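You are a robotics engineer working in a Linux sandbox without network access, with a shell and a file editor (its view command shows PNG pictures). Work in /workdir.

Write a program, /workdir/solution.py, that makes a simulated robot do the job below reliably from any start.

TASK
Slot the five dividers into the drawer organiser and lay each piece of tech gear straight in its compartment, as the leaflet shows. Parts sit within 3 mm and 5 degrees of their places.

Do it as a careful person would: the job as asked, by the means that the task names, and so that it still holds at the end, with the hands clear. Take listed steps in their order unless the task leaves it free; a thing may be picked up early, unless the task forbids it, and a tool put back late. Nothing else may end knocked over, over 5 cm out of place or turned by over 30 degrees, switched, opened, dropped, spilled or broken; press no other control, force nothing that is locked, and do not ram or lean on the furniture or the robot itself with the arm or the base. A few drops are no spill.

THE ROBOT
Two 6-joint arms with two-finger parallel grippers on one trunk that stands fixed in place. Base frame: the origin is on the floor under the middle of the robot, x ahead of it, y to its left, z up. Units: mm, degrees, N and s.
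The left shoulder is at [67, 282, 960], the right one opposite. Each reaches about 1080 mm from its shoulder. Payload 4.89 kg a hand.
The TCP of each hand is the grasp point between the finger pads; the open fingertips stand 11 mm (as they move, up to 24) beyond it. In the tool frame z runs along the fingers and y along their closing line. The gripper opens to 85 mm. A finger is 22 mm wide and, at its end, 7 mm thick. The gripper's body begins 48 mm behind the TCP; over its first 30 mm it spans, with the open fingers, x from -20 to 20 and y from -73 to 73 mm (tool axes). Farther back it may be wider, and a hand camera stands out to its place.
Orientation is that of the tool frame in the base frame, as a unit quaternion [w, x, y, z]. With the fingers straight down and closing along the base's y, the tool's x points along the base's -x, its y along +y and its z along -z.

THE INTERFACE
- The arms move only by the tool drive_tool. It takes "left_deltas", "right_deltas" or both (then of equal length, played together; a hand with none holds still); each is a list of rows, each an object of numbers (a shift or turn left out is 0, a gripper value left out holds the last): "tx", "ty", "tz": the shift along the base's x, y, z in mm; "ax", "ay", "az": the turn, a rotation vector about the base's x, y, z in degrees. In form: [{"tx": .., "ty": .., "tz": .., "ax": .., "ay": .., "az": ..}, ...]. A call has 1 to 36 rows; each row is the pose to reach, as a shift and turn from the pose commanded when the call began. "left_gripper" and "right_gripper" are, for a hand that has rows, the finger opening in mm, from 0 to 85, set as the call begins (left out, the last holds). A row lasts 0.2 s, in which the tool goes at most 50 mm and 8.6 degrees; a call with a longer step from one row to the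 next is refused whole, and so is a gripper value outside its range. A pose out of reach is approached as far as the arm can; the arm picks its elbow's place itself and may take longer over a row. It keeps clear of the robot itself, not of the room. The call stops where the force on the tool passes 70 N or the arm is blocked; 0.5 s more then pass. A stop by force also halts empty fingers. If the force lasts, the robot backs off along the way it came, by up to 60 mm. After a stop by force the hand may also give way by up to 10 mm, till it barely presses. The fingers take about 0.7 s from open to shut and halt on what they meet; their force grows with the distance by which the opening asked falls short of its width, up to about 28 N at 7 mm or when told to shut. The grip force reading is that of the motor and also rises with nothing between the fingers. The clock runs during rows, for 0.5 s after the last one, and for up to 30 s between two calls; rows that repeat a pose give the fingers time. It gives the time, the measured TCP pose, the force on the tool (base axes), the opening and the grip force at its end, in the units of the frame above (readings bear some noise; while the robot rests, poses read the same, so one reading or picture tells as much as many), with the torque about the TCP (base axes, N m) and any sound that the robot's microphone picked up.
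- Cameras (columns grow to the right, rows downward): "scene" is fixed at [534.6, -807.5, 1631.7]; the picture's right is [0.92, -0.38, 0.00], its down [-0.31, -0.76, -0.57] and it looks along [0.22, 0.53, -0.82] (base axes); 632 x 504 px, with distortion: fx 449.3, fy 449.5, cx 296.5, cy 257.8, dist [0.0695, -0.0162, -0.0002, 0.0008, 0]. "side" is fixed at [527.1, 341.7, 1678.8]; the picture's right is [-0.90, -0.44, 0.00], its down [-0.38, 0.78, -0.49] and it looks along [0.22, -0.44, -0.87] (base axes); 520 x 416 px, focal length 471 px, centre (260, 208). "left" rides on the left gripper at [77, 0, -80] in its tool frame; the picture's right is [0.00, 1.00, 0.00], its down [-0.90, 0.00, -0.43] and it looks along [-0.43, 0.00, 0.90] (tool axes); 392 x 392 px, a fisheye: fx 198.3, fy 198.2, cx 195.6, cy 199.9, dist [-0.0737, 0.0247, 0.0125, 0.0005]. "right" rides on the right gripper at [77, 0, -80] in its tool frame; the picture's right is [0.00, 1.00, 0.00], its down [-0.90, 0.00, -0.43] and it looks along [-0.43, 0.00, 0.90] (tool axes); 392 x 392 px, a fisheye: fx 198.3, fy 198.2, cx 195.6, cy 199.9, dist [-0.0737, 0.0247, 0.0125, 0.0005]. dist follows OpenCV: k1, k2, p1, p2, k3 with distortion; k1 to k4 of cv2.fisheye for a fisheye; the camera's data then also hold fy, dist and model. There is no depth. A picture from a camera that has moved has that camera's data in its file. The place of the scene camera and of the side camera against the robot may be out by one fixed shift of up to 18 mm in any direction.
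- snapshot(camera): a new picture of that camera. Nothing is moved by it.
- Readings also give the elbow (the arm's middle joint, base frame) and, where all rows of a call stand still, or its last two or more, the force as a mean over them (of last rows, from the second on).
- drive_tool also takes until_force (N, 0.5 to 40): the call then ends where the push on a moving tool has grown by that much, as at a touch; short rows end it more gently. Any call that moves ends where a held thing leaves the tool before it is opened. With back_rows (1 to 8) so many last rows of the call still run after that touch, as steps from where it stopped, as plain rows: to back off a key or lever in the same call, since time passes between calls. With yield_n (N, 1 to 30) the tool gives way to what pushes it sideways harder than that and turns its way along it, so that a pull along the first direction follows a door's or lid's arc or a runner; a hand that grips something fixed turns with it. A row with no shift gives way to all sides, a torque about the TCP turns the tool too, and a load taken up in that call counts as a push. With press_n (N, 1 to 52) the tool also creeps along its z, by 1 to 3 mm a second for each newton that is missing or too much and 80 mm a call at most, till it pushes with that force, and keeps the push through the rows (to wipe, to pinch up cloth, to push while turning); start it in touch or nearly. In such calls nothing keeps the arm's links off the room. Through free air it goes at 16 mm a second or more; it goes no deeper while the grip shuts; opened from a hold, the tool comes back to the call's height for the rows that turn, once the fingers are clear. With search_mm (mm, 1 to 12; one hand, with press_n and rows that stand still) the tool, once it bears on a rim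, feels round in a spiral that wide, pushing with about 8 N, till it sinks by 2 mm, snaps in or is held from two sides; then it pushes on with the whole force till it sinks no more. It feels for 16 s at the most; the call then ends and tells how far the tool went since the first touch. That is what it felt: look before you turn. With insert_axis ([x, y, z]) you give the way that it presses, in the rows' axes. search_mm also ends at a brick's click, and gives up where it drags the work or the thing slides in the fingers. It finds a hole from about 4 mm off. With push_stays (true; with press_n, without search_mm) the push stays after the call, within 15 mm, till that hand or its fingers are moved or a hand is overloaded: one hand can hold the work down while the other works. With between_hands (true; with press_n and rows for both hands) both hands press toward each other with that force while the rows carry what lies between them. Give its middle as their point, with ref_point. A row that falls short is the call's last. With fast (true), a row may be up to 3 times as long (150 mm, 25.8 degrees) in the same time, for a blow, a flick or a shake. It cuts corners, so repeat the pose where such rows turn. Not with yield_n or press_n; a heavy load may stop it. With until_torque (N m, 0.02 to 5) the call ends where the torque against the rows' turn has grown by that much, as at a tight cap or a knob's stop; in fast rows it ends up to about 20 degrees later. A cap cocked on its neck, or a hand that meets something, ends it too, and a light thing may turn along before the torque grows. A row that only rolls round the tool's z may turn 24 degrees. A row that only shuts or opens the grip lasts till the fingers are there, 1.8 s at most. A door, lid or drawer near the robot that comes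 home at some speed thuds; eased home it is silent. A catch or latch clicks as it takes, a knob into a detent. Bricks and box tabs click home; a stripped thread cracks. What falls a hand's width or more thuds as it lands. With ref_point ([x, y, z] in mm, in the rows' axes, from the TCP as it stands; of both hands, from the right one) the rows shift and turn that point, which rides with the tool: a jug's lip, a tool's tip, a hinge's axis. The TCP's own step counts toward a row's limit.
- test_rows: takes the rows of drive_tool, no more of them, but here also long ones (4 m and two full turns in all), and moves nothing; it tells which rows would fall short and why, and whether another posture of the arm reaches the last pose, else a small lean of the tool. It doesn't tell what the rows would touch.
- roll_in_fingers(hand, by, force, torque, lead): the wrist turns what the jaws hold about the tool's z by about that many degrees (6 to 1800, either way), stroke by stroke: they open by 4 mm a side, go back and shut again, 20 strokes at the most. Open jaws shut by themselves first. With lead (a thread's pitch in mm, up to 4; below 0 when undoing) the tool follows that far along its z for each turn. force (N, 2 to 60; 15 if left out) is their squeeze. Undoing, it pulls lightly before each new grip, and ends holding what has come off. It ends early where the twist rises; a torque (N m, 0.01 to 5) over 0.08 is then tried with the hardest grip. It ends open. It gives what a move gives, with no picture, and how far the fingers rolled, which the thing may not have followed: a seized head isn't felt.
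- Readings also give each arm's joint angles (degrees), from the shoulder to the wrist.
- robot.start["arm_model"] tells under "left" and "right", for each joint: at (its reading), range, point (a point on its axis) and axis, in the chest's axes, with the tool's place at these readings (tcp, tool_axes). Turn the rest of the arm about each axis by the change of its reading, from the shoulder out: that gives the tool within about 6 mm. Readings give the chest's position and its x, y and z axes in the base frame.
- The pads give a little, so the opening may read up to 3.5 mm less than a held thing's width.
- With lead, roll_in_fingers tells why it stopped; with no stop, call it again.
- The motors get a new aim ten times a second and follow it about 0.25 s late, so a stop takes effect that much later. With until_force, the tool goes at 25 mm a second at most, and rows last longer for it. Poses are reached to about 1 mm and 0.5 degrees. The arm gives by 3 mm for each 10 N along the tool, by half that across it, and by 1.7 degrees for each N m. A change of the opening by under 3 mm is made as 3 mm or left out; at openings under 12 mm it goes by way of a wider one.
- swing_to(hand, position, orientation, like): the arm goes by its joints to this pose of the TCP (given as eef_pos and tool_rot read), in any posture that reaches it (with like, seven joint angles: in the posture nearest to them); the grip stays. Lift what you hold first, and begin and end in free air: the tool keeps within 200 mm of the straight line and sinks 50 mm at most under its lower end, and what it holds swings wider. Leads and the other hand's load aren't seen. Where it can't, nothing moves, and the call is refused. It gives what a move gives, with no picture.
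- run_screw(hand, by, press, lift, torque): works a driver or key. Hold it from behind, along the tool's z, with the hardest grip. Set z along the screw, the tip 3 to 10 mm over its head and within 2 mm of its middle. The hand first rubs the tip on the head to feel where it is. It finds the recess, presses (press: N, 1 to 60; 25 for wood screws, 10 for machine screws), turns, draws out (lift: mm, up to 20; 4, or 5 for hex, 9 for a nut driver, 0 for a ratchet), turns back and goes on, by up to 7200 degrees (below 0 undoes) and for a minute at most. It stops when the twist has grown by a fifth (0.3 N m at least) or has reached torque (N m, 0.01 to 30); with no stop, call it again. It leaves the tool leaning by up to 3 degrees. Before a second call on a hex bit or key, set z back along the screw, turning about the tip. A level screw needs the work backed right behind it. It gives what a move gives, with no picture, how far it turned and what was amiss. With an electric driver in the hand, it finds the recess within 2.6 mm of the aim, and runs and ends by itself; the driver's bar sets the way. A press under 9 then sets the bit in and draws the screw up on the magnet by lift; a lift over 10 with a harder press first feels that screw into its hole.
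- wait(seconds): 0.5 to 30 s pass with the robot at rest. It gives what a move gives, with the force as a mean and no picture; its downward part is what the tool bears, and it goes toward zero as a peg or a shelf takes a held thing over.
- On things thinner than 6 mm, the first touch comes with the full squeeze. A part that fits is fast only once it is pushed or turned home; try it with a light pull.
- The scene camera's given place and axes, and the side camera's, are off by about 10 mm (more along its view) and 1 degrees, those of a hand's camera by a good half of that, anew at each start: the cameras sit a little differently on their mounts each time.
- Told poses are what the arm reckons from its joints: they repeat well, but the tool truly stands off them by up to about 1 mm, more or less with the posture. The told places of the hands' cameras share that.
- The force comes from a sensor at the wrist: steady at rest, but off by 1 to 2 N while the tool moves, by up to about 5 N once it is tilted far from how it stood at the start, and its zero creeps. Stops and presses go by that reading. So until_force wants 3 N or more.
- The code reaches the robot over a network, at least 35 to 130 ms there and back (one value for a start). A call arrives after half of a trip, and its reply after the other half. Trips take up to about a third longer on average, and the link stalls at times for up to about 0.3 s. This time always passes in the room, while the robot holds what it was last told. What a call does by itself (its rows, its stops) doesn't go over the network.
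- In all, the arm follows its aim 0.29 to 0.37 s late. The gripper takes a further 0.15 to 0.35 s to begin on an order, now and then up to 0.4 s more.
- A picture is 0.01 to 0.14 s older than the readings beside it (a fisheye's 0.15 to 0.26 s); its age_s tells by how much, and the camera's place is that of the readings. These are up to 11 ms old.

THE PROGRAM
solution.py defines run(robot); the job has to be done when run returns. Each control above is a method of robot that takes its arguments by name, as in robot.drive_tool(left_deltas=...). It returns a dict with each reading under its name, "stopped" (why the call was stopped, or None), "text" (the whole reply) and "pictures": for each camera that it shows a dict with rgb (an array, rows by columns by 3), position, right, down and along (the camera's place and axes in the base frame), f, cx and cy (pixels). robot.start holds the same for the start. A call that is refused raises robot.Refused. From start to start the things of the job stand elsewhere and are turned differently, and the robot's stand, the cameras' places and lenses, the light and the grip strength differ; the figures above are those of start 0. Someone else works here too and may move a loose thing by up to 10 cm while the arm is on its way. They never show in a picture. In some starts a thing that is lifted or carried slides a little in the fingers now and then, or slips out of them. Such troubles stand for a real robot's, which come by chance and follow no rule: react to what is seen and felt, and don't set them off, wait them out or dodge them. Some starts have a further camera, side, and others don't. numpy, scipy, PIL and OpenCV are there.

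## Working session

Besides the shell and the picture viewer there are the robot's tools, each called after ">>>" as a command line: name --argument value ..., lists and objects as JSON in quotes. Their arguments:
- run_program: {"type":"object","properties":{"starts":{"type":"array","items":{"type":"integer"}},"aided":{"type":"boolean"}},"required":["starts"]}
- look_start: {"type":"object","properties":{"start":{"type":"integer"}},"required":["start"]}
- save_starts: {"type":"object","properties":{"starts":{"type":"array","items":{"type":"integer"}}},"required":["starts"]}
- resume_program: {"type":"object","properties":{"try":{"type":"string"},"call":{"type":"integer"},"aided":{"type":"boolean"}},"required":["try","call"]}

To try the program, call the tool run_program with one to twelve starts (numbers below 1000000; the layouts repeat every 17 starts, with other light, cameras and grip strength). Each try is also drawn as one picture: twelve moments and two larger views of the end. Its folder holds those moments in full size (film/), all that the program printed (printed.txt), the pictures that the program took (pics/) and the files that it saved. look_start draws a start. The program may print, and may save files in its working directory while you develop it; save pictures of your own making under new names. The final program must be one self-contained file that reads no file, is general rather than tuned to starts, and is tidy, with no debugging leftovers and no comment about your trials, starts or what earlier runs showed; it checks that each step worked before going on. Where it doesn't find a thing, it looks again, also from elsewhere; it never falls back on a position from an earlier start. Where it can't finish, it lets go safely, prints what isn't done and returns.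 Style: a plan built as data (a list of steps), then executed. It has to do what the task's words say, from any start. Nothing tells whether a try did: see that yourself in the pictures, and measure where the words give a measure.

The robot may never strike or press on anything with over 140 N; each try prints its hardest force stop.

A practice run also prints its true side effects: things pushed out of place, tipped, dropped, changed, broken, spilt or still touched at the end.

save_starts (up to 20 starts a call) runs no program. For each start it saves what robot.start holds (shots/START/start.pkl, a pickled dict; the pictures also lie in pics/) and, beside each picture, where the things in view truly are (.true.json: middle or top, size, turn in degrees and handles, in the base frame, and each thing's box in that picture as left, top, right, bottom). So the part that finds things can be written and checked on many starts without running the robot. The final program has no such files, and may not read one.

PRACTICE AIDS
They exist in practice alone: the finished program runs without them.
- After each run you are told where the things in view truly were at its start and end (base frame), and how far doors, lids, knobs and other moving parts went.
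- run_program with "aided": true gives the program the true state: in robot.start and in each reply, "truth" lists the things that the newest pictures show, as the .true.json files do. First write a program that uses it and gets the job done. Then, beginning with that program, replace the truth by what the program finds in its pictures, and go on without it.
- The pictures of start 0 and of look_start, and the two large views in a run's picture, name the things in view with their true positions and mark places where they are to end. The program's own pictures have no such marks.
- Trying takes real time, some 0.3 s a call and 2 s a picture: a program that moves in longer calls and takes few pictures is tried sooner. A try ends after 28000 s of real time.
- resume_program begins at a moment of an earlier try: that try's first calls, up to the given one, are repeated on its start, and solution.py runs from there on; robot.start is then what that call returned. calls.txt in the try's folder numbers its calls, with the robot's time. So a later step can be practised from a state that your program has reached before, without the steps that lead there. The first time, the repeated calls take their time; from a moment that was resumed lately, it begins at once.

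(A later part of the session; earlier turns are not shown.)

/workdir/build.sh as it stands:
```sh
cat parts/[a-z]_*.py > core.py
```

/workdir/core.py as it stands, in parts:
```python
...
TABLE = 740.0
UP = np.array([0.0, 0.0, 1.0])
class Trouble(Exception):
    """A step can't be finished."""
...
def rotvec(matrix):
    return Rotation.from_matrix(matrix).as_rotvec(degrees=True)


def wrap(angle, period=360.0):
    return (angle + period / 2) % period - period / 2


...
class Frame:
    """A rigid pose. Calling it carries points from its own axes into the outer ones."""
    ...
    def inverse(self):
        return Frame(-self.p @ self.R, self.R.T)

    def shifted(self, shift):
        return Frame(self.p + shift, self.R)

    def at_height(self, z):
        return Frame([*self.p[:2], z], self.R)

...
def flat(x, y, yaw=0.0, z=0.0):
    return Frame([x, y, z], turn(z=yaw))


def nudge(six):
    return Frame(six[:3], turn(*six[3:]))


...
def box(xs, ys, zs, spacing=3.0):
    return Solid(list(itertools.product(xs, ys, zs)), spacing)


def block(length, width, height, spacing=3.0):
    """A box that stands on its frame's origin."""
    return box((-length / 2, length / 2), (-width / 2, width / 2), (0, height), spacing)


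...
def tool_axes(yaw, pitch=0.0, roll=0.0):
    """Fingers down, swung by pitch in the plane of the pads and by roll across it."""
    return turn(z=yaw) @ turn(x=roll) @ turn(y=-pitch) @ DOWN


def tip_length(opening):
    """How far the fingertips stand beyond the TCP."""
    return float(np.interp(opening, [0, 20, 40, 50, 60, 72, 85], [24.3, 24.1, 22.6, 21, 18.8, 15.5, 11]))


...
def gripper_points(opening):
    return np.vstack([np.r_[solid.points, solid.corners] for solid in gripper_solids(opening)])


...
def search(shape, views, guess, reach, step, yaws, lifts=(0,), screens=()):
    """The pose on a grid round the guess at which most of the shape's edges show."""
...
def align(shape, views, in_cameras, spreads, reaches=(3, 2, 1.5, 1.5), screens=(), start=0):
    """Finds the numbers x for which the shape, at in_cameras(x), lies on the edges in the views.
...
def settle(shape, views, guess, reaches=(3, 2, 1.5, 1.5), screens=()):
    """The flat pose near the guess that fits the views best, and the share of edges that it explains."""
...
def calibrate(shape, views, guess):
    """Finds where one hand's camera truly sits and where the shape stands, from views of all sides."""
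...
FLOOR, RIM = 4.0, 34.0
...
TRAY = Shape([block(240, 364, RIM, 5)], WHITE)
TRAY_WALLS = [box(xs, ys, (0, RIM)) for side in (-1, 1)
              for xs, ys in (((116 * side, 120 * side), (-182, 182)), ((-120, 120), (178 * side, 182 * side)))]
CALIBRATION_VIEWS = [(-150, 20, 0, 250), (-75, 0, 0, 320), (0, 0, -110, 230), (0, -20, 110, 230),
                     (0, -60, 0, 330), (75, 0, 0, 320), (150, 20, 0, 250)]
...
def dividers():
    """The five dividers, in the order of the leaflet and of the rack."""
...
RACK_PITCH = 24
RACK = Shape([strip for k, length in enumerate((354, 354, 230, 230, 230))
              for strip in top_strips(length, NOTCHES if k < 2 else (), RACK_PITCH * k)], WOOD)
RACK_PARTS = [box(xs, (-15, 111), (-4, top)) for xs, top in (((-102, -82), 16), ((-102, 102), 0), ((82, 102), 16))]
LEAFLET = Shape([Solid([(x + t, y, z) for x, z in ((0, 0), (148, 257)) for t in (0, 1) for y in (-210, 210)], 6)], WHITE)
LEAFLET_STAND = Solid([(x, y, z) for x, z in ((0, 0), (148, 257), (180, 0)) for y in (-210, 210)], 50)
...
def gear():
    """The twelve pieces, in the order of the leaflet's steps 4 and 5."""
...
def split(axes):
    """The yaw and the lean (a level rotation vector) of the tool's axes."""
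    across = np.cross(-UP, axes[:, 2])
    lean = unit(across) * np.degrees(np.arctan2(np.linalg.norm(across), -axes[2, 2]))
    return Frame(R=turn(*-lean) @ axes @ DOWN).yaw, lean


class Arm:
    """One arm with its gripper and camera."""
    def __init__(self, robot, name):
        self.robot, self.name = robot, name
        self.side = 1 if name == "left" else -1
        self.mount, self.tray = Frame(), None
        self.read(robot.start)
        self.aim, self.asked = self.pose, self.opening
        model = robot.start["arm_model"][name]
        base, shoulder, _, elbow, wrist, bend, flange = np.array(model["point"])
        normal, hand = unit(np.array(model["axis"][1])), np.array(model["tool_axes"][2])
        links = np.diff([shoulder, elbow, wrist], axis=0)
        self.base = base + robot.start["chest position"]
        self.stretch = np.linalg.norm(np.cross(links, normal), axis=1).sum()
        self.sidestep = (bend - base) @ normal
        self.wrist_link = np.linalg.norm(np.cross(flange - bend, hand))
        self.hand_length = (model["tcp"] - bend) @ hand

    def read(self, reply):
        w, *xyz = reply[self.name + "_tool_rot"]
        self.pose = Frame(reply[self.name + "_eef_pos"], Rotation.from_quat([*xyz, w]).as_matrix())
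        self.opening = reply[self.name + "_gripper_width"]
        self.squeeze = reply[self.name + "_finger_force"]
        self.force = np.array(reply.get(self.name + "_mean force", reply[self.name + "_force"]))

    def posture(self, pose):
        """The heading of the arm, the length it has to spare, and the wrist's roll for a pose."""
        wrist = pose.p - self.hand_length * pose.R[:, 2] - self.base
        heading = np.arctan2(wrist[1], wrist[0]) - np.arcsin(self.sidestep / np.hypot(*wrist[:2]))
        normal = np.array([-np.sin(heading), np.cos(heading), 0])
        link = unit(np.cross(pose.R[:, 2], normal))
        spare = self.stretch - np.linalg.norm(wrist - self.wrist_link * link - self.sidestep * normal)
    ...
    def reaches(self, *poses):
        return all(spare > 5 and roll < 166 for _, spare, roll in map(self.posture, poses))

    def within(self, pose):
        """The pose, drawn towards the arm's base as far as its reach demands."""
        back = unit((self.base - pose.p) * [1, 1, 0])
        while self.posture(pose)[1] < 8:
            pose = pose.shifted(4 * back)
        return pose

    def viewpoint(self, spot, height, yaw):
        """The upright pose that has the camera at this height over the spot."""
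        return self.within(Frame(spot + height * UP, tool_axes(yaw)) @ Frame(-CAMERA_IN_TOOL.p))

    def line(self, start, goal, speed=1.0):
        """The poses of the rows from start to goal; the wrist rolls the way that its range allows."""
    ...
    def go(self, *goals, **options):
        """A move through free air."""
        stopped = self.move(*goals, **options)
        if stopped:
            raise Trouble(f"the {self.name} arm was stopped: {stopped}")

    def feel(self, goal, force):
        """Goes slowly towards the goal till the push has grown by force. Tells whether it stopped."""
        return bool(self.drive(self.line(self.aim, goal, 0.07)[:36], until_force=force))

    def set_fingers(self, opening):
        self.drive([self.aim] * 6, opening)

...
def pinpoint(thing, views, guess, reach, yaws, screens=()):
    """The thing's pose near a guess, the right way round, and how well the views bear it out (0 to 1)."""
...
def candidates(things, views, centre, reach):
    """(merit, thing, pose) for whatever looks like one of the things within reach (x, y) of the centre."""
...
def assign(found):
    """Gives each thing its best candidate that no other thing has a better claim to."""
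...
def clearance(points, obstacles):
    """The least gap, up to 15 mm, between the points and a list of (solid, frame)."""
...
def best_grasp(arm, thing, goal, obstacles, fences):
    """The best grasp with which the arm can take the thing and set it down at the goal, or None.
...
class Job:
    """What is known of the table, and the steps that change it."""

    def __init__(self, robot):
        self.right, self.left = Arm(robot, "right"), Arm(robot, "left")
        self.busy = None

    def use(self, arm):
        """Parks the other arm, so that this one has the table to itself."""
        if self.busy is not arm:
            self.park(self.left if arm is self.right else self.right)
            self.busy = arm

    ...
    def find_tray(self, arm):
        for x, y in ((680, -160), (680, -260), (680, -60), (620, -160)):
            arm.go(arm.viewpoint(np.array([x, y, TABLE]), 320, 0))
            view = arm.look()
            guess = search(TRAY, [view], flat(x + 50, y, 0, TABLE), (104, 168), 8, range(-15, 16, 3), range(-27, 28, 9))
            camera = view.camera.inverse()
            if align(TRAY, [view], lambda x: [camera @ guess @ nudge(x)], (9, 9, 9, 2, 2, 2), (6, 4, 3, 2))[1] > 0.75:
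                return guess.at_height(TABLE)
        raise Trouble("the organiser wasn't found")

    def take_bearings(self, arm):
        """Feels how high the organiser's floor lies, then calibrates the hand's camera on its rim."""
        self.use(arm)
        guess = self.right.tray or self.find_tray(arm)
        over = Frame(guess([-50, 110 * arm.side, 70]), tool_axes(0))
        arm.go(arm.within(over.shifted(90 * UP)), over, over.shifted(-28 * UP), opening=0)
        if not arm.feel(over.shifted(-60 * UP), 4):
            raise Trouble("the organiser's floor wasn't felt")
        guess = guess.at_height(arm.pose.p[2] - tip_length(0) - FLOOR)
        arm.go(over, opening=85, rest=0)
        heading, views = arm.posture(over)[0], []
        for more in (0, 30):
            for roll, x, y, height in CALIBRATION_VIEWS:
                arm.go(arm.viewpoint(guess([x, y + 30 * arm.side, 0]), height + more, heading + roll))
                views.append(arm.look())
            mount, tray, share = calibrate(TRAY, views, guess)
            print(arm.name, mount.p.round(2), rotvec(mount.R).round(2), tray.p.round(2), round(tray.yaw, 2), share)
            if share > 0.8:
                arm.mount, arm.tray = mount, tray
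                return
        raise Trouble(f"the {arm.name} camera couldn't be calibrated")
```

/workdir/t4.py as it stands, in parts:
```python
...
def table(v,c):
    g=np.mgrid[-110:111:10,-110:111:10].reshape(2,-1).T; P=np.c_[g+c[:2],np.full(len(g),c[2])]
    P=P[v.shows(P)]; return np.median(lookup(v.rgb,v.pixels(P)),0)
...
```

```bash
cd /workdir && python3 - <<'EOF'
import re
p='parts/d_arm.py'; s=open(p).read()
s=s.replace('''        self.mount, self.tray = Frame(), None
''','''        self.mount, self.tray, self.load = Frame(), None, None
''')
s=s.replace('''reply[self.name + "_force"]))
''','''reply[self.name + "_force"]))
        self.torque = np.array(reply[self.name + "_wrist_torque"])

    def outline(self):
        """Points all over the hand and what it holds, in the tool's axes."""
        hand = gripper_points(round(self.opening))
        return np.r_[hand, self.load] if self.load is not None else hand
''')
s=s.replace('''            raise Trouble(f"the {self.name} arm was stopped: {stopped}")''','''            raise Trouble(f"the {self.name} arm was stopped: {stopped}")''')
open(p,'w').write(s)
EOF
cat > parts/g_job.py <<'EOF'

# ---------------------------------------------------------------- the job

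CRUISE = 56         # the hand and its load travel this high over the table
TRIES = 6
RACK_VIEWS = [(160, -40, 230, 150), (110, 60, 230, 0), (130, -120, 200, 0)]
SURVEY_VIEWS = [(0, 330, 290, 90), (160, 330, 290, 90), (60, 330, 290, 0)]


def offset(pose, goal, period):
    """How far (mm) and by how much turned (degrees) a pose lies from a goal."""
    between = goal.inverse() @ pose
    return np.hypot(*between.p[:2]), abs(wrap(between.yaw, period))


class Job:
    """What is known of the table, and the steps that change it."""

    def __init__(self, robot):
        self.right, self.left = self.arms = Arm(robot, "right"), Arm(robot, "left")
        self.dividers, self.gear = dividers(), gear()
        self.rack = self.leaflet = self.busy = None
        self.sightings = []

    # ---- getting about

    def obstacles(self, arm, but=None):
        """(solid, frame) of all that stands on the table."""
        fixed = [(solid, frame) for solids, frame in
                 ((TRAY_WALLS, arm.tray), (RACK_PARTS, self.rack), ([LEAFLET_STAND], self.leaflet))
                 for solid in solids if frame]
        return fixed + [(thing.bulk, thing.pose) for thing in self.dividers + self.gear
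                        if thing.pose and thing is not but]

    def fences(self):
        """Nothing is known of the table beyond the outermost gear."""
        ys = [thing.pose.p[1] for thing in self.gear if thing.pose] + [self.right.tray.p[1] - 400]
        return [(box((0, 2000), (-300, -60), (0, 130), 1000), flat(0, min(ys), 0, TABLE))]

    def use(self, arm):
        """Parks the other arm, so that this one has the table to itself."""
        if self.busy is not arm:
            self.park(self.left if arm is self.right else self.right)
            self.busy = arm

    def park(self, arm):
        self.travel(arm, Frame([500, arm.side * 500, TABLE + 250], tool_axes(0)), 120)

    def travel(self, arm, goal, height=CRUISE, opening=None):
        """Rises, crosses the table, round the leaflet if need be, and comes down to the goal."""
        def raised(pose):
            return arm.within(pose.shifted(max(0, TABLE + height - pose(outline)[:, 2].min()) * UP))

        self.use(arm) if False else None
        outline = arm.outline()
        route = [raised(arm.aim), raised(goal)]
        leaflet = [(LEAFLET_STAND, self.leaflet)] if self.leaflet else []
        if any(clearance(pose(outline), leaflet) < 12 for pose in arm.line(*route)[:-1]):
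            lane = self.leaflet.p[0] - 200
            route[1:1] = [pose.shifted([min(0, lane - pose.p[0]), 0, 0]) for pose in route]
        arm.go(route[0], *route, route[-1], goal, opening=opening)

    def views(self, arm, origin, places):
        """Pictures from each (x, y, height, yaw) of a frame on the table."""
        self.use(arm)
        views = []
        for x, y, height, yaw in places:
            self.travel(arm, arm.viewpoint(origin([x, y, 0]), height, yaw))
            views.append(arm.look())
        return views

    # ---- finding things

    def find_tray(self, arm):
        for place in ((680, -160, 320, 0), (680, -260, 320, 0), (680, -60, 320, 0), (620, -160, 320, 0)):
            view, = self.views(arm, Frame(TABLE * UP), [place])
            guess = search(TRAY, [view], flat(place[0] + 50, place[1], 0, TABLE), (104, 168), 8,
                           range(-15, 16, 3), range(-27, 28, 9))
            camera = view.camera.inverse()
            if align(TRAY, [view], lambda x: [camera @ guess @ nudge(x)], (9, 9, 9, 2, 2, 2), (6, 4, 3, 2))[1] > 0.75:
                return guess.at_height(TABLE)
        raise Trouble("the organiser wasn't found")

    def take_bearings(self, arm):
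        """Feels how high the organiser's floor lies, then calibrates the hand's camera on its rim."""
        self.use(arm)
        guess = self.right.tray or self.find_tray(arm)
        over = Frame(guess([-50, 110 * arm.side, 70]), tool_axes(0))
        arm.go(arm.within(over.shifted(90 * UP)), over, over.shifted(-28 * UP), opening=0)
        if not arm.feel(over.shifted(-60 * UP), 4):
            raise Trouble("the organiser's floor wasn't felt")
        guess = guess.at_height(arm.pose.p[2] - tip_length(0) - FLOOR)
        arm.go(over, opening=85, rest=0)
        heading, views = arm.posture(over)[0], []
        for more in (0, 30):
            views += self.views(arm, guess, [(x, y + 30 * arm.side, height + more, heading + roll)
                                             for roll, x, y, height in CALIBRATION_VIEWS])
            mount, tray, share = calibrate(TRAY, views, guess)
            LOG(arm.name, mount.p.round(2), rotvec(mount.R).round(2), tray.p.round(2), round(tray.yaw, 2), share)
            if share > 0.8:
                arm.mount, arm.tray = mount, tray
                return
        raise Trouble(f"the {arm.name} camera couldn't be calibrated")

    def find_rack(self):
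        arm = self.right
        TAG("rack")
        views = self.views(arm, arm.tray, RACK_VIEWS)
        guess = search(RACK, views, arm.tray @ flat(160, 0, -90, 4), (32, 130), 4, range(-12, 13, 2))
        self.rack, share = settle(RACK, views, guess, (4, 3, 2, 1.5))
        LOG("rack", self.rack.p.round(1), round(self.rack.yaw, 2), share)
        if share < 0.6:
            raise Trouble("the rack wasn't found")
        for k, divider in enumerate(self.dividers):
            divider.pose = self.rack @ flat(0, RACK_PITCH * k)
        screens = [(divider.bulk, divider.pose) for divider in self.dividers]
        guess = search(LEAFLET, views, flat(990, arm.tray.p[1], 0, arm.tray.p[2]), (40, 150), 5, (-3, 0, 3),
                       screens=screens)
        self.leaflet, share = settle(LEAFLET, views, guess, (6, 4, 3, 2), screens)
        LOG("leaflet", self.leaflet.p.round(1), round(self.leaflet.yaw, 2), share)

    def survey(self, arm):
        TAG("survey")
        views = self.views(arm, arm.tray, [(x, y * arm.side, z, yaw * arm.side) for x, y, z, yaw in SURVEY_VIEWS])
        self.sightings += candidates(self.gear, views, arm.tray([110, arm.side * 370, 0]), (270, 210))
        poses = assign(self.sightings)
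        for thing in self.gear:
            thing.pose = poses.get(thing)
        LOG("survey", [thing.name for thing in poses])

    # ---- moving one thing

    def choose(self, thing):
        """The best grasp and the pose that it brings the thing to: its place, or a spot that the other arm reaches."""
        arms = self.arms if thing.tint else [self.right]
        ways = [best_grasp(arm, thing, arm.tray @ thing.place, self.obstacles(arm, thing), self.fences())
                for arm in arms]
        ways = sorted(filter(None, ways), key=lambda way: way[0].cost)
        if thing.tint and thing.pose.p[1] > self.left.tray([0, 300, 0])[1] and not (ways and ways[0][0].cost < 5):
            arm = self.left
            obstacles = self.obstacles(arm, thing)
            spots = [arm.tray @ flat(x, y) for x in (-40, 20) for y in (260, 280)]
            spot = max(spots, key=lambda spot: clearance(spot(block(130, 120, 30, 10).points), obstacles))
            ways = [way for way in [best_grasp(arm, thing, spot, obstacles, self.fences())] if way] + ways
        if not ways:
            raise Trouble("no way to take it was found")
        return ways[0]

    def sight(self, thing, grasp):
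        """Brings the open hand over the thing and looks where it lies. Tells whether it has stayed put."""
        arm = grasp.arm
        self.use(arm)
        tool = thing.pose @ grasp.take
        self.travel(arm, arm.within(tool @ Frame([0, 0, -50])), opening=85)
        TAG("hover " + thing.name)
        if thing.tint:
            pose, belief = pinpoint(thing, [arm.look()], thing.pose, 12, range(-9, 10, 3))
        else:
            pose, belief = settle(thing.shape, [arm.look()], thing.pose, (6, 4, 3, 2))
        LOG("  sight", (thing.pose.inverse() @ pose).p.round(1), round((thing.pose.inverse() @ pose).yaw, 1), round(belief, 2))
        if thing.tint:
            thing.pose = pose
        return True

    def take(self, thing, grasp):
        arm, tool = grasp.arm, thing.pose @ grasp.take
        arm.go(tool @ Frame([0, 0, -45]), opening=grasp.opening, rest=5)
        if arm.feel(tool, 5):
            raise Trouble("the fingers met something")
        arm.go(tool)
        arm.set_fingers(max(0, grasp.width - (3 if thing.soft else 10)))
        LOG("  closed", arm.opening, arm.squeeze, arm.force.round(1), arm.torque.round(2))
        arm.load = grasp.hold.inverse()(thing.bulk.points)
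        TAG("closed " + thing.name)
        self.held(thing, arm, grasp.hold)
        arm.go(arm.within(tool.shifted(30 * UP)), speed=0.3)
        LOG("  lifted", arm.opening, arm.squeeze, arm.force.round(1), arm.torque.round(2))

    def held(self, thing, arm, hold):
        view = arm.look()
        tool = view.camera.inverse() @ view.tool
        x, share, length = align(thing.shape, [view], lambda x: [tool @ nudge(x) @ hold.inverse()],
                                 (4, 0.7, 4, 1.5, 6, 2), (6, 4, 3, 2, 1.5))
        LOG("  held", x.round(1), round(share, 2), round(length))
        NOTE(hold=(hold.p, hold.R))
        return hold @ nudge(x).inverse()

    def set_down(self, thing, grasp, goal):
        arm, hold = grasp.arm, grasp.hold
        self.travel(arm, (goal @ hold).shifted(52 * UP))
        TAG("over " + thing.name)
        self.held(thing, arm, hold)
        tool = goal @ hold
        arm.go(tool.shifted(34 * UP))
        force, torque = arm.force, arm.torque
        for height in (22, 10, -2):
            stopped = arm.feel(tool.shifted(height * UP), 4)
            LOG("  down", stopped, (arm.pose.p - tool.p).round(1), (arm.force - force).round(1), (arm.torque - torque).round(2), arm.opening)
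            if stopped:
                break
        arm.set_fingers(grasp.width + 3)
        LOG("  opened", arm.opening, (arm.force - force).round(1), (arm.torque - torque).round(2))
        arm.load, thing.pose = None, goal
        arm.go(arm.aim.shifted(45 * UP), speed=0.3)

    def inspect(self, thing, arm):
        TAG("check " + thing.name)
        self.travel(arm, arm.viewpoint(thing.pose.p, 175, arm.posture(arm.aim)[0]), opening=85)
        view = arm.look()
        screens = self.obstacles(arm, thing)
        pose, share = settle(thing.shape, [view], thing.pose, (4, 3, 2, 1.5), screens if thing.tint else ())
        LOG("  check", (thing.pose.inverse() @ pose).p.round(1), round((thing.pose.inverse() @ pose).yaw, 1), round(share, 2))
        thing.pose = pose

    def put_in(self, thing):
        for _ in range(2):
            grasp, goal = self.choose(thing)
            LOG(thing.name, grasp.arm.name, "cost", round(grasp.cost, 1), "open", grasp.opening, split((thing.pose @ grasp.take).R), grasp.take.p.round(1))
            self.sight(thing, grasp)
            self.take(thing, grasp)
            self.set_down(thing, grasp, goal)
            self.inspect(thing, grasp.arm)
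            if offset(thing.pose, grasp.arm.tray @ thing.place, thing.period)[0] < 20:
                thing.done = True
                return


def plan(job):
    """The steps, each as (what it does, method, arguments)."""
    return [
        *[(f"calibrate the {arm.name} hand", job.take_bearings, arm) for arm in job.arms[:1]],
        ("find the dividers", job.find_rack),
        *[(f"slot in {thing.name}", job.put_in, thing) for thing in job.dividers],
    ]


def run(robot):
    job = Job(robot)
    for what, step, *arguments in plan(job):
        try:
            step(*arguments)
        except Trouble as trouble:
            print(f"Not done: {what}: {trouble}")
            return
    job.park(job.busy)
EOF
sed -i '/self.use(arm) if False else None/d' parts/g_job.py
cat > devrun.py <<'EOF'
"""dev wrapper: logs, tags, view metadata"""
import core, pickle, numpy as np, traceback, time
np.set_printoptions(suppress=True, linewidth=200)
STATE=dict(tag='',t=0,truth=None,calls=0); SHOTS=[]
def LOG(*a): print(f"[{STATE['calls']} {STATE['t']:.0f}s]",*a,flush=True)
def TAG(t): STATE['tag']=t
def NOTE(**k): SHOTS[-1].update(k)
core.LOG,core.TAG,core.NOTE=LOG,TAG,NOTE
class Spy:
    def __init__(s,r): s.r=r; s.start=r.start; s.Refused=r.Refused; STATE['truth']=r.start.get('truth')
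    def __getattr__(s,n):
        f=getattr(s.r,n)
        def g(*a,**k):
            rep=f(*a,**k); STATE['calls']+=1; STATE['t']=rep.get('t',STATE['t'])
            if rep.get('truth'): STATE['truth']=rep['truth']
            if n=='snapshot': STATE['pic']=rep['pictures'][k['camera']]; STATE['ptruth']=rep.get('truth')
            if rep.get('stopped') and "row's line" not in rep['stopped']: LOG('   STOP',rep['stopped'][:200])
            if 'sound' in rep.get('text','').lower() or 'heard' in rep.get('text','').lower(): LOG('   SOUND',[l for l in rep['text'].split('\n') if 'sound' in l.lower() or 'heard' in l.lower()])
            return rep
        return g
_look=core.Arm.look
def look(a):
    v=_look(a)
    SHOTS.append(dict(hand=a.name,tag=STATE['tag'],call=STATE['calls'],pic=STATE['pic'],p=a.pose.p,R=a.pose.R,w=a.opening,truth=STATE['ptruth'],mount=(a.mount.p,a.mount.R),tray=(a.tray.p,a.tray.R) if a.tray else None))
    return v
core.Arm.look=look
def run(robot):
    t=time.process_time()
    try: core.run(Spy(robot))
    except Exception: print(traceback.format_exc())
    LOG('end, cpu',round(time.process_time()-t),'pictures',len(SHOTS))
    pickle.dump(SHOTS,open('shots.pkl','wb'))
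EOF
cat > solution.py <<'EOF'
import sys
sys.path.insert(0,'/workdir')
from devrun import run
EOF
sh build.sh && python3 -c "import devrun"
```

```text
(no output)
```

>>> run_program --starts '[0]' --aided true

```text
start 0: the program ran to its end; ended at 243 s after 119 calls; force stops 0; side effects: none; picture: runs/011_start0/film.png
truly, at the start (base frame, mm): drawer organiser middle [729.0, -209.0, 757.0], turned -91.0 degrees; long divider middle [890.0, -210.0, 758.0], turned -90.0 degrees; long divider middle [914.0, -210.0, 758.0], turned -90.0 degrees; short divider middle [938.0, -210.0, 758.0], turned -90.0 degrees; short divider middle [962.0, -210.0, 758.0], turned -90.0 degrees; short divider middle [986.0, -210.0, 758.0], turned -90.0 degrees; pink travel mouse middle [749.0, -468.0, 755.0], turned 4.0 degrees; green clip microphone carton middle [760.0, 78.0, 757.0], turned -46.0 degrees; purple power bank middle [744.0, 203.0, 752.0], turned -162.0 degrees; mini shotgun microphone middle [932.0, -468.0, 757.0], turned 94.0 degrees; white watch strap carton middle [645.0, 199.0, 752.0], turned -70.0 degrees; folded red tripod middle [1032.0, -502.0, 753.0], turned -104.0 degrees; blue phone clamp middle [883.0, 87.0, 756.0], turned 15.0 degrees; orange battery case middle [759.0, -686.0, 750.0], turned -71.0 degrees; grey action camera middle [862.0, -471.0, 761.0], turned 38.0 degrees; yellow card safe middle [991.0, 112.0, 750.0], turned -132.0 degrees
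truly, at the end (base frame, mm): drawer organiser middle [729.0, -209.0, 757.0], turned -91.0 degrees; long divider middle [697.0, -208.0, 758.0], turned -91.0 degrees; long divider middle [761.0, -209.0, 758.0], turned -91.0 degrees; short divider middle [730.0, -144.0, 758.0], turned 179.0 degrees; short divider middle [729.0, -208.0, 758.0], turned 179.0 degrees; short divider middle [727.0, -273.0, 758.0], turned 179.0 degrees; pink travel mouse middle [749.0, -468.0, 755.0], turned 4.0 degrees; green clip microphone carton middle [760.0, 78.0, 757.0], turned -46.0 degrees; purple power bank middle [744.0, 203.0, 752.0], turned -162.0 degrees; mini shotgun microphone middle [932.0, -468.0, 757.0], turned 94.0 degrees; white watch strap carton middle [645.0, 199.0, 752.0], turned -70.0 degrees; folded red tripod middle [1032.0, -502.0, 753.0], turned -104.0 degrees; blue phone clamp middle [883.0, 87.0, 756.0], turned 15.0 degrees; orange battery case middle [759.0, -686.0, 750.0], turned -71.0 degrees; grey action camera middle [862.0, -471.0, 761.0], turned 38.0 degrees; yellow card safe middle [991.0, 112.0, 750.0], turned -132.0 degrees
0.   0.8  0.9] [-0.16  0.    0.01] 4.0
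[61 124s]   opened 6.0 [0.1 0.8 0.5] [-0.1   0.    0.01]
[64 131s]   check [-0.1  0.8  0. ] -0.1 0.98
[64 131s] short divider 1 right cost 0.3 open 14.0 (np.float64(89.98236611450334), array([ 0., -0.,  0.])) [ 0.   0.  32.3]
[66 135s]   sight [ 0.2 -0.2  0. ] -0.1 1.0
[70 145s]   closed 4.0 24.4 [-0.  -0.  -0.1] [-0.02 -0.07  0.03]
[71 145s]   held [ 0.8  0.5 -2.3 -0.2 -0.8 -0. ] 1.0 444
[72 147s]   lifted 4.0 24.2 [-0.4  0.5 -0.2] [-0.11 -0.03 -0.02]
[74 152s]   held [ 1.4  0.6  0.8 -0.2 -0.6  0.3] 0.8 432
[76 155s]   down False [-0.4  0.1 21.7] [-0.8 -0.2  0.2] [ 0.13 -0.1   0.  ] 4.0
[77 157s]   down False [-0.4  0.2 10.2] [ 0.3 -0.7 -0.4] [0.18 0.03 0.01] 4.0
[78 159s]   down True [-0.6  0.2 -0.2] [-2.  -1.1  1.2] [ 0.22 -0.28  0.  ] 4.0
[79 161s]   opened 6.0 [-1.1 -1.   0.2] [ 0.21 -0.14  0.  ]
[82 166s]   check [ 0.5 -0.5  0. ] -0.0 0.99
[82 166s] short divider 2 right cost 0.7 open 14.0 (np.float64(89.98236611450334), array([ 9.99999953, -0.00307769,  0.        ])) [ 2.3 -0.  33.8]
[84 171s]   sight [ 0.  -0.2  0. ] -0.2 1.0
[88 181s]   closed 4.0 24.5 [-0.3  0.7 -0.1] [-0.04 -0.05 -0.01]
[89 181s]   held [ 0.4  0.2  0.6 -0.1  0.6  0.2] 1.0 465
[90 183s]   lifted 4.0 24.4 [-0.   0.  -0.5] [ 0.07  0.07 -0.01]
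[92 188s]   held [-0.1  0.4  0.2 -0.1 -0.1  0.2] 0.77 463
[94 191s]   down False [ 0.2  0.  21.6] [-0.2 -0.4 -0.2] [0.08 0.01 0.02] 4.0
[95 193s]   down False [ 0.1  0.4 10. ] [-0.4  0.  -0. ] [0.02 0.   0.01] 4.0
[96 195s]   down True [0.1 0.3 0.2] [-0.6 -1.1  0.6] [ 0.16 -0.11  0.01] 4.0
[97 197s]   opened 6.0 [-0.5 -1.   0. ] [ 0.13 -0.03  0.02]
[100 202s]   check [-0.8 -0.6  0. ] -0.1 0.94
[100 202s] short divider 3 right cost 3.0 open 19.5 (np.float64(90.50777465071091), array([10.01632256, -5.94194674,  0.        ])) [ 2.3 -1.4 34.4]
[102 207s]   sight [-0.  -0.5  0. ] -0.1 0.83
[106 217s]   closed 4.0 24.6 [-0. -0.  1.] [-0.02 -0.02  0.02]
[107 217s]   held [ 0.4  0.2  0.2 -0.1  0.4  0. ] 0.98 466
[108 219s]   lifted 4.0 24.6 [-0.1  0.4 -0.4] [-0.04 -0.01 -0.03]
[110 224s]   held [ 1.7  0.8  1.4 -0.4 -1.3  0. ] 0.95 461
[112 227s]   down False [ 0.1  0.  22.2] [-0.7 -0.9  0.8] [-0.09 -0.04 -0.05] 4.0
[113 229s]   down False [-0.5  0.1  9.9] [ 0.2 -1.4  0.5] [ 0.02  0.03 -0.01] 4.0
[114 231s]   down True [-0.5  0.  -0.2] [-1.  -0.5  1. ] [ 0.03 -0.13 -0.01] 4.0
[115 233s]   opened 6.0 [-0.8 -0.2  0.8] [-0.01 -0.07 -0.01]
[118 238s]   check [ 0.4 -0.4  0. ] -0.0 1.0
[119 243s] end, cpu 3 pictures 31
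```

```bash
cd /workdir && head -32 runs/011_start0/printed.txt
```

```text
[21 44s] right [0.67 1.35 3.66] [ 0.32 -0.26  0.18] [ 728.96 -208.28  738.9 ] -1.26 0.986086166832521
[28 58s] rack [ 889.6 -210.   742.9] -90.02 0.9911765143031888
[28 58s] leaflet [1001.8 -204.   738.9] 0.02 0.8860294988619517
[28 58s] long divider 1 right cost 0.4 open 14.0 (np.float64(89.98236611450334), array([ 0., -0.,  0.])) [ 0.   0.  32.3]
[30 64s]   sight [ 0.4 -0.4  0. ] -0.1 0.98
[34 74s]   closed 4.0 24.6 [-1.1  0.4  0.4] [-0.05 -0.15  0.  ]
[35 74s]   held [ 0.7  0.2 -3.1 -0.1 -0.7  0.1] 0.98 455
[36 76s]   lifted 4.0 24.9 [-1.1  0.3 -0.8] [-0.03 -0.16 -0.04]
[38 79s]   held [-1.  -0.7  2.8  0.2 -4.7  0.5] 0.76 444
[40 82s]   down False [-0.2  0.1 22.1] [-0.4 -0.   0.2] [-0.01 -0.1  -0.04] 4.0
[41 84s]   down False [-0.3 -0.  10.3] [-0.6  0.6  1.4] [-0.1  -0.12 -0.02] 4.0
[42 86s]   down True [-0.1  0.1 -0.2] [-0.9  0.1  1.2] [-0.2  -0.13 -0.03] 4.0
[43 88s]   opened 6.0 [-0.6 -0.   0.8] [-0.05 -0.08 -0.01]
[46 95s]   check [-0.1  0.1  0. ] 0.2 0.97
[46 95s] long divider 2 right cost 0.4 open 14.0 (np.float64(89.98236611450334), array([ 0., -0.,  0.])) [ 0.   0.  32.3]
[48 100s]   sight [-0.  -0.2  0. ] -0.0 0.98
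[52 110s]   closed 4.0 24.9 [-0.8  0.6  0.4] [-0.11 -0.12  0.  ]
[53 110s]   held [ 1.2  0.2 -2.4 -0.1 -0.7 -0. ] 0.98 463
[54 112s]   lifted 4.0 24.5 [-1.   0.3 -1.1] [-0.02 -0.15 -0.02]
[56 114s]   held [ 0.7 -0.4  2.   0.2 -1.   0.3] 0.77 441
[58 118s]   down False [-0.3  0.3 21.7] [0.  0.2 0.5] [-0.02  0.01  0.01] 4.0
[59 120s]   down False [-0.3  0.2  9.7] [-0.8  0.5  0. ] [-0.06 -0.11  0.  ] 4.0
[60 122s]   down True [-0.1  0.1  0.2] [-0.   0.8  0.9] [-0.16  0.    0.01] 4.0
[61 124s]   opened 6.0 [0.1 0.8 0.5] [-0.1   0.    0.01]
[64 131s]   check [-0.1  0.8  0. ] -0.1 0.98
[64 131s] short divider 1 right cost 0.3 open 14.0 (np.float64(89.98236611450334), array([ 0., -0.,  0.])) [ 0.   0.  32.3]
[66 135s]   sight [ 0.2 -0.2  0. ] -0.1 1.0
[70 145s]   closed 4.0 24.4 [-0.  -0.  -0.1] [-0.02 -0.07  0.03]
[71 145s]   held [ 0.8  0.5 -2.3 -0.2 -0.8 -0. ] 1.0 444
[72 147s]   lifted 4.0 24.2 [-0.4  0.5 -0.2] [-0.11 -0.03 -0.02]
[74 152s]   held [ 1.4  0.6  0.8 -0.2 -0.6  0.3] 0.8 432
[76 155s]   down False [-0.4  0.1 21.7] [-0.8 -0.2  0.2] [ 0.13 -0.1   0.  ] 4.0
```

View /workdir/runs/011_start0/film.png

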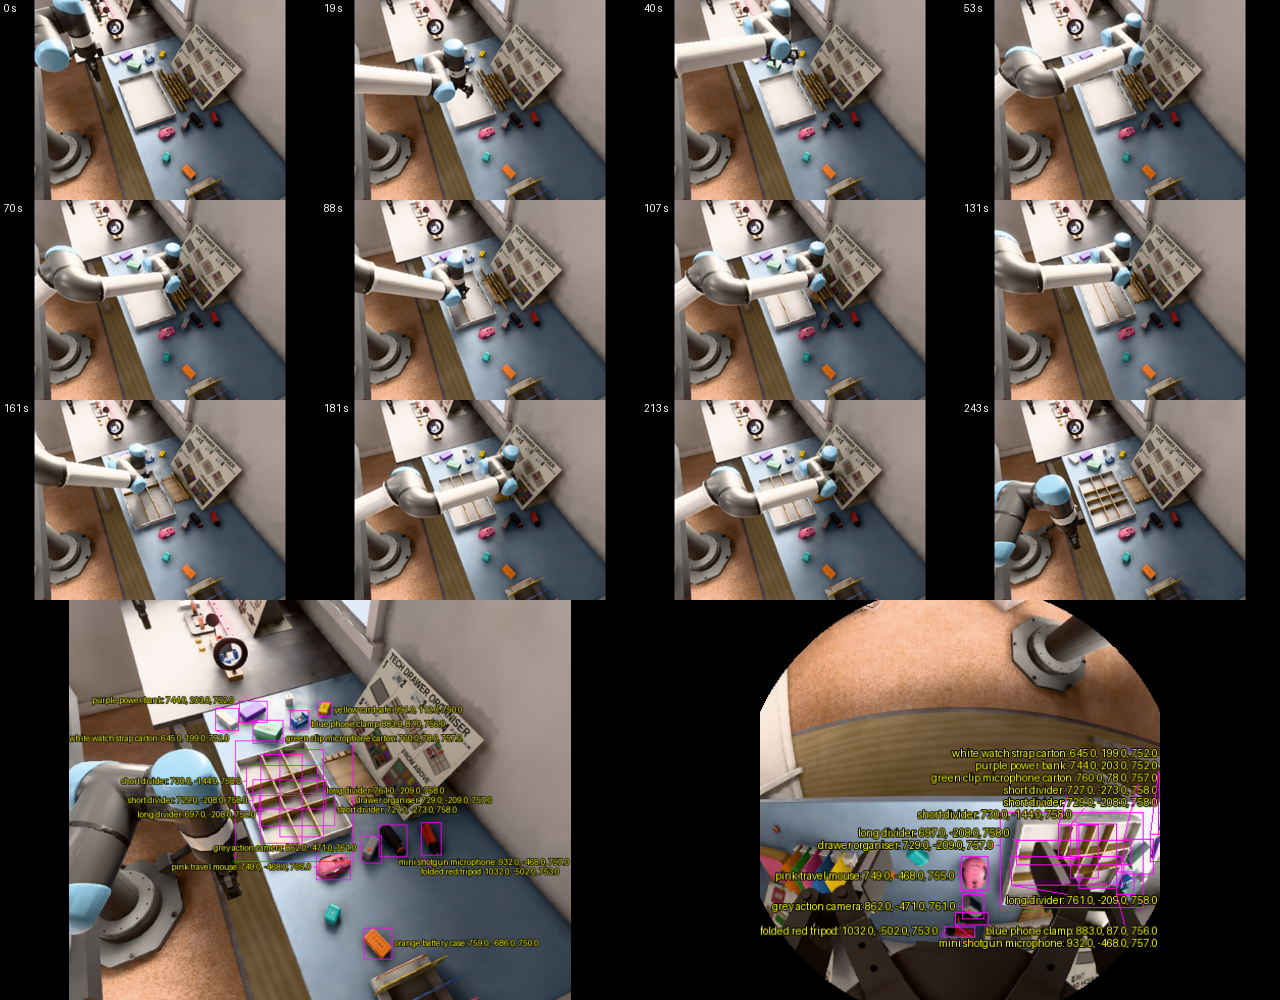

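```bash
cd /workdir && python3 - <<'EOF'
p='parts/g_job.py'; s=open(p).read()
s=s.replace('''        *[(f"calibrate the {arm.name} hand", job.take_bearings, arm) for arm in job.arms[:1]],
        ("find the dividers", job.find_rack),
        *[(f"slot in {thing.name}", job.put_in, thing) for thing in job.dividers],
''','''        ("calibrate the right hand", job.take_bearings, job.right),
        ("find the dividers", job.find_rack),
        ("find the gear on the right", job.survey, job.right),
        ("calibrate the left hand", job.take_bearings, job.left),
        ("find the gear on the left", job.survey, job.left),
        *[(f"slot in {thing.name}", job.put_in, thing) for thing in job.dividers],
        *[(f"lay in the {thing.name}", job.put_in, thing) for thing in job.gear],
''')
open(p,'w').write(s)
EOF
sh build.sh
```

```text
(no output)
```

>>> run_program --starts '[0,3]' --aided true

```text
start 0: the program ran to its end; ended at 427 s after 196 calls; force stops 0; side effects: none; picture: runs/012_start0/film.png
truly, at the start (base frame, mm): drawer organiser middle [729.0, -209.0, 757.0], turned -91.0 degrees; long divider middle [890.0, -210.0, 758.0], turned -90.0 degrees; long divider middle [914.0, -210.0, 758.0], turned -90.0 degrees; short divider middle [938.0, -210.0, 758.0], turned -90.0 degrees; short divider middle [962.0, -210.0, 758.0], turned -90.0 degrees; short divider middle [986.0, -210.0, 758.0], turned -90.0 degrees; pink travel mouse middle [749.0, -468.0, 755.0], turned 4.0 degrees; green clip microphone carton middle [760.0, 78.0, 757.0], turned -46.0 degrees; purple power bank middle [744.0, 203.0, 752.0], turned -162.0 degrees; mini shotgun microphone middle [932.0, -468.0, 757.0], turned 94.0 degrees; white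 watch strap carton middle [645.0, 199.0, 752.0], turned -70.0 degrees; folded red tripod middle [1032.0, -502.0, 753.0], turned -104.0 degrees; blue phone clamp middle [883.0, 87.0, 756.0], turned 15.0 degrees; orange battery case middle [759.0, -686.0, 750.0], turned -71.0 degrees; grey action camera middle [862.0, -471.0, 761.0], turned 38.0 degrees; yellow card safe middle [991.0, 112.0, 750.0], turned -132.0 degrees
truly, at the end (base frame, mm): drawer organiser middle [729.0, -209.0, 757.0], turned -91.0 degrees; long divider middle [697.0, -208.0, 758.0], turned -91.0 degrees; long divider middle [761.0, -209.0, 758.0], turned -91.0 degrees; short divider middle [731.0, -144.0, 758.0], turned 179.0 degrees; short divider middle [729.0, -208.0, 774.0], turned 179.0 degrees; short divider middle [728.0, -273.0, 758.0], turned 179.0 degrees; pink travel mouse middle [784.0, -429.0, 754.0], turned -31.0 degrees; green clip microphone carton middle [807.0, -88.0, 761.0], turned -91.0 degrees; purple power bank middle [744.0, 203.0, 752.0], turned -162.0 degrees; mini shotgun microphone middle [932.0, -468.0, 757.0], turned 94.0 degrees; white watch strap carton middle [732.0, -86.0, 756.0], turned -91.0 degrees; folded red tripod middle [1032.0, -502.0, 753.0], turned -104.0 degrees; blue phone clamp middle [883.0, 87.0, 756.0], turned 15.0 degrees; orange battery case middle [759.0, -686.0, 750.0], turned -71.0 degrees; grey action camera middle [862.0, -471.0, 761.0], turned 38.0 degrees; yellow card safe middle [991.0, 112.0, 750.0], turned -132.0 degrees
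 [-0.05 -0.12 -0.02] 4.0
[143 315s]   down False [-0.2 -0.3 10. ] [-0.1 -0.1 -0.6] [-0.02 -0.04 -0.01] 4.0
[144 317s]   down True [ 0.3 -0.3  0.9] [-0.4 -0.1  0.3] [-0.01 -0.04 -0.01] 4.0
[145 319s]   opened 6.0 [-1.  -0.2 -0. ] [ 0.04 -0.18  0.  ]
[148 325s]   check [-0.5  0.2  0. ] -0.0 0.98
[148 325s] green carton left cost 0.2 open 64.0 (np.float64(-46.04411380199419), array([ 0., -0.,  0.])) [ 0.  0. 31.]
[151 334s]   sight [-0.3 -0.5  0. ] 0.1 0.97
[155 344s]   closed 49.6 6.3 [0.  0.4 1. ] [-0.01  0.07 -0.01]
[156 344s]   held [-1.1  1.6  0.8  0.3 -0.   0.6] 0.94 505
[157 346s]   lifted 49.6 6.0 [ 0.   0.5 -0.4] [-0.01 -0.02 -0.02]
[159 349s]   held [-0.4  1.3  0.7  0.5  0.   0.8] 0.93 505
[161 352s]   down False [-0.6  0.  21.9] [-0.3 -0.4 -0.4] [ 0.04 -0.05  0.01] 49.6
[162 354s]   down False [-0.6  0.  10.1] [-0.1 -0.6  0.4] [ 0.07 -0.02 -0.01] 49.6
[163 356s]   down True [-0.6 -0.3  0.3] [-0.9 -0.4  1. ] [ 0.06 -0.11  0.  ] 49.6
[164 359s]   opened 53.2 [-0.6 -0.4  0.7] [ 0.05 -0.05  0.  ]
[167 365s]   check [0.3 0.3 0. ] -0.2 1.0
[167 365s] white carton right cost 0.6 open 44.0 (np.float64(110.40078312539084), array([ 0., -0.,  0.])) [ 0.   0.  28.4]
[171 377s]   sight [-1.8  1.   0. ] -0.1 0.72
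[175 388s]   closed 30.0 7.8 [-1.   0.4  0.7] [-0.05 -0.17  0.  ]
[176 388s]   held [-0.3 -0.1  0.6 -0.7 -0.1 -0.3] 0.92 345
[177 390s]   lifted 30.0 7.7 [-0.2  0.6 -0.9] [-0.1   0.01 -0.02]
[179 393s]   held [-0.4 -0.1  0.7  0.5  0.2 -0.2] 0.96 346
[181 397s]   down False [ 0.   0.4 21.6] [-0.2 -0.6  0.2] [ 0.03 -0.04 -0.01] 30.0
[182 398s]   down False [-0.1  0.4 10.2] [ 0.2 -0.  -0.3] [-0.04  0.04 -0.01] 30.0
[183 400s]   down True [-0.2  0.3  0.2] [0.3 0.7 1.2] [-0.16  0.04 -0.02] 30.0
[184 402s]   opened 33.2 [-0.2  0.5  0.9] [-0.16  0.06  0.  ]
[187 408s]   check [ 1.  -0.2  0. ] 0.2 1.0
[187 408s] mouse right cost 1.0 open 69.0 (np.float64(1.69343232932708), array([ 0., -0.,  0.])) [-12.    0.   25.9]
[189 413s]   sight [ 0.  -0.6  0. ] 2.7 0.75
[193 423s]   closed 53.6 27.8 [-1.4 -0.1  0.9] [ 0.08 -0.24  0.01]
[194 423s]   held [ 1.8  0.1 -7.8 -0.1  5.8  0.1] 0.66 308
[195 425s]   lifted 53.6 26.9 [-1.4  0.4 -0.4] [-0.08 -0.2  -0.02]
[196 427s]    STOP stopped in row 6 (right hand): the held thing left the tool; the commanded pose is now the measured one
Not done: lay in the mouse: the right arm was stopped: stopped in row 6 (right hand): the held thing left the tool; the commanded pose is now the measured one
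[196 427s] end, cpu 23 pictures 54

start 3: the program ran to its end; ended at 162 s after 68 calls; force stops 0; side effects: none; picture: runs/012_start3/film.png
truly, at the start (base frame, mm): drawer organiser middle [740.0, -216.0, 757.0], turned -88.0 degrees; long divider middle [890.0, -210.0, 758.0], turned -90.0 degrees; long divider middle [914.0, -210.0, 758.0], turned -90.0 degrees; short divider middle [938.0, -210.0, 758.0], turned -90.0 degrees; short divider middle [962.0, -210.0, 758.0], turned -90.0 degrees; short divider middle [986.0, -210.0, 758.0], turned -90.0 degrees; pink travel mouse middle [646.0, -525.0, 755.0], turned -29.0 degrees; green clip microphone carton middle [790.0, 80.0, 757.0], turned -95.0 degrees; purple power bank middle [897.0, 39.0, 752.0], turned -170.0 degrees; mini shotgun microphone middle [748.0, -574.0, 757.0], turned 106.0 degrees; white watch strap carton middle [849.0, 233.0, 752.0], turned 17.0 degrees; folded red tripod middle [863.0, -566.0, 753.0], turned -136.0 degrees; blue phone clamp middle [880.0, 133.0, 756.0], turned -29.0 degrees; orange battery case middle [963.0, -517.0, 750.0], turned 125.0 degrees; grey action camera middle [808.0, -467.0, 761.0], turned -100.0 degrees; yellow card safe middle [690.0, 93.0, 750.0], turned 160.0 degrees
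truly, at the end (base frame, mm): drawer organiser middle [740.0, -216.0, 757.0], turned -88.0 degrees; long divider middle [889.0, -210.0, 758.0], turned -90.0 degrees; long divider middle [914.0, -210.0, 758.0], turned -90.0 degrees; short divider middle [938.0, -210.0, 758.0], turned -90.0 degrees; short divider middle [962.0, -210.0, 758.0], turned -90.0 degrees; short divider middle [986.0, -210.0, 758.0], turned -90.0 degrees; pink travel mouse middle [646.0, -525.0, 755.0], turned -29.0 degrees; green clip microphone carton middle [790.0, 80.0, 757.0], turned -95.0 degrees; purple power bank middle [897.0, 39.0, 752.0], turned -170.0 degrees; mini shotgun microphone middle [748.0, -574.0, 757.0], turned 106.0 degrees; white watch strap carton middle [849.0, 233.0, 752.0], turned 17.0 degrees; folded red tripod middle [863.0, -566.0, 753.0], turned -136.0 degrees; blue phone clamp middle [880.0, 133.0, 756.0], turned -29.0 degrees; orange battery case middle [963.0, -517.0, 750.0], turned 125.0 degrees; grey action camera middle [808.0, -467.0, 761.0], turned -100.0 degrees; yellow card safe middle [690.0, 93.0, 750.0], turned 160.0 degrees
[21 44s] right [-2.42 -2.78 11.22] [-0.66  0.02  0.21] [ 740.4 -216.9  739.4] 1.66 0.9965795600247421
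[28 57s] rack [ 889.9 -210.7  743.4] -89.94 0.9904432580417856
[28 57s] leaflet [1005.1 -220.4  739.4] -0.19 0.8178701170234305
[34 70s] survey ['battery case', 'microphone', 'earbud case', 'tripod', 'mouse', 'action camera', 'white carton']
[53 122s] left [4.5  1.54 4.57] [ 0.19 -0.06  0.25] [ 741.35 -216.57  740.2 ] 1.49 0.9992729622987172
[59 134s] survey ['battery case', 'card safe', 'microphone', 'earbud case', 'green carton', 'power bank', 'charger', 'tripod', 'white carton', 'mouse', 'action camera', 'phone clamp']
[59 134s] long divider 1 right cost 0.4 open 14.0 (np.float64(90.06106498969179), array([ 0., -0.,  0.])) [ 0.   0.  32.3]
[62 151s]   sight [-0.4 -0.1  0. ] -0.2 0.99
[66 161s]   closed 4.0 23.3 [-0.2 -0.2  0.4] [ 0.01 -0.01  0.01]
[67 161s]   held [ 0.8  0.6  1.1 -0.2  1.5 -0.1] 0.94 469
[68 162s]    STOP stopped in row 5 (right hand): the held thing left the tool; the commanded pose is now the measured one
Not done: slot in long divider 1: the right arm was stopped: stopped in row 5 (right hand): the held thing left the tool; the commanded pose is now the measured one
[68 162s] end, cpu 20 pictures 26
```

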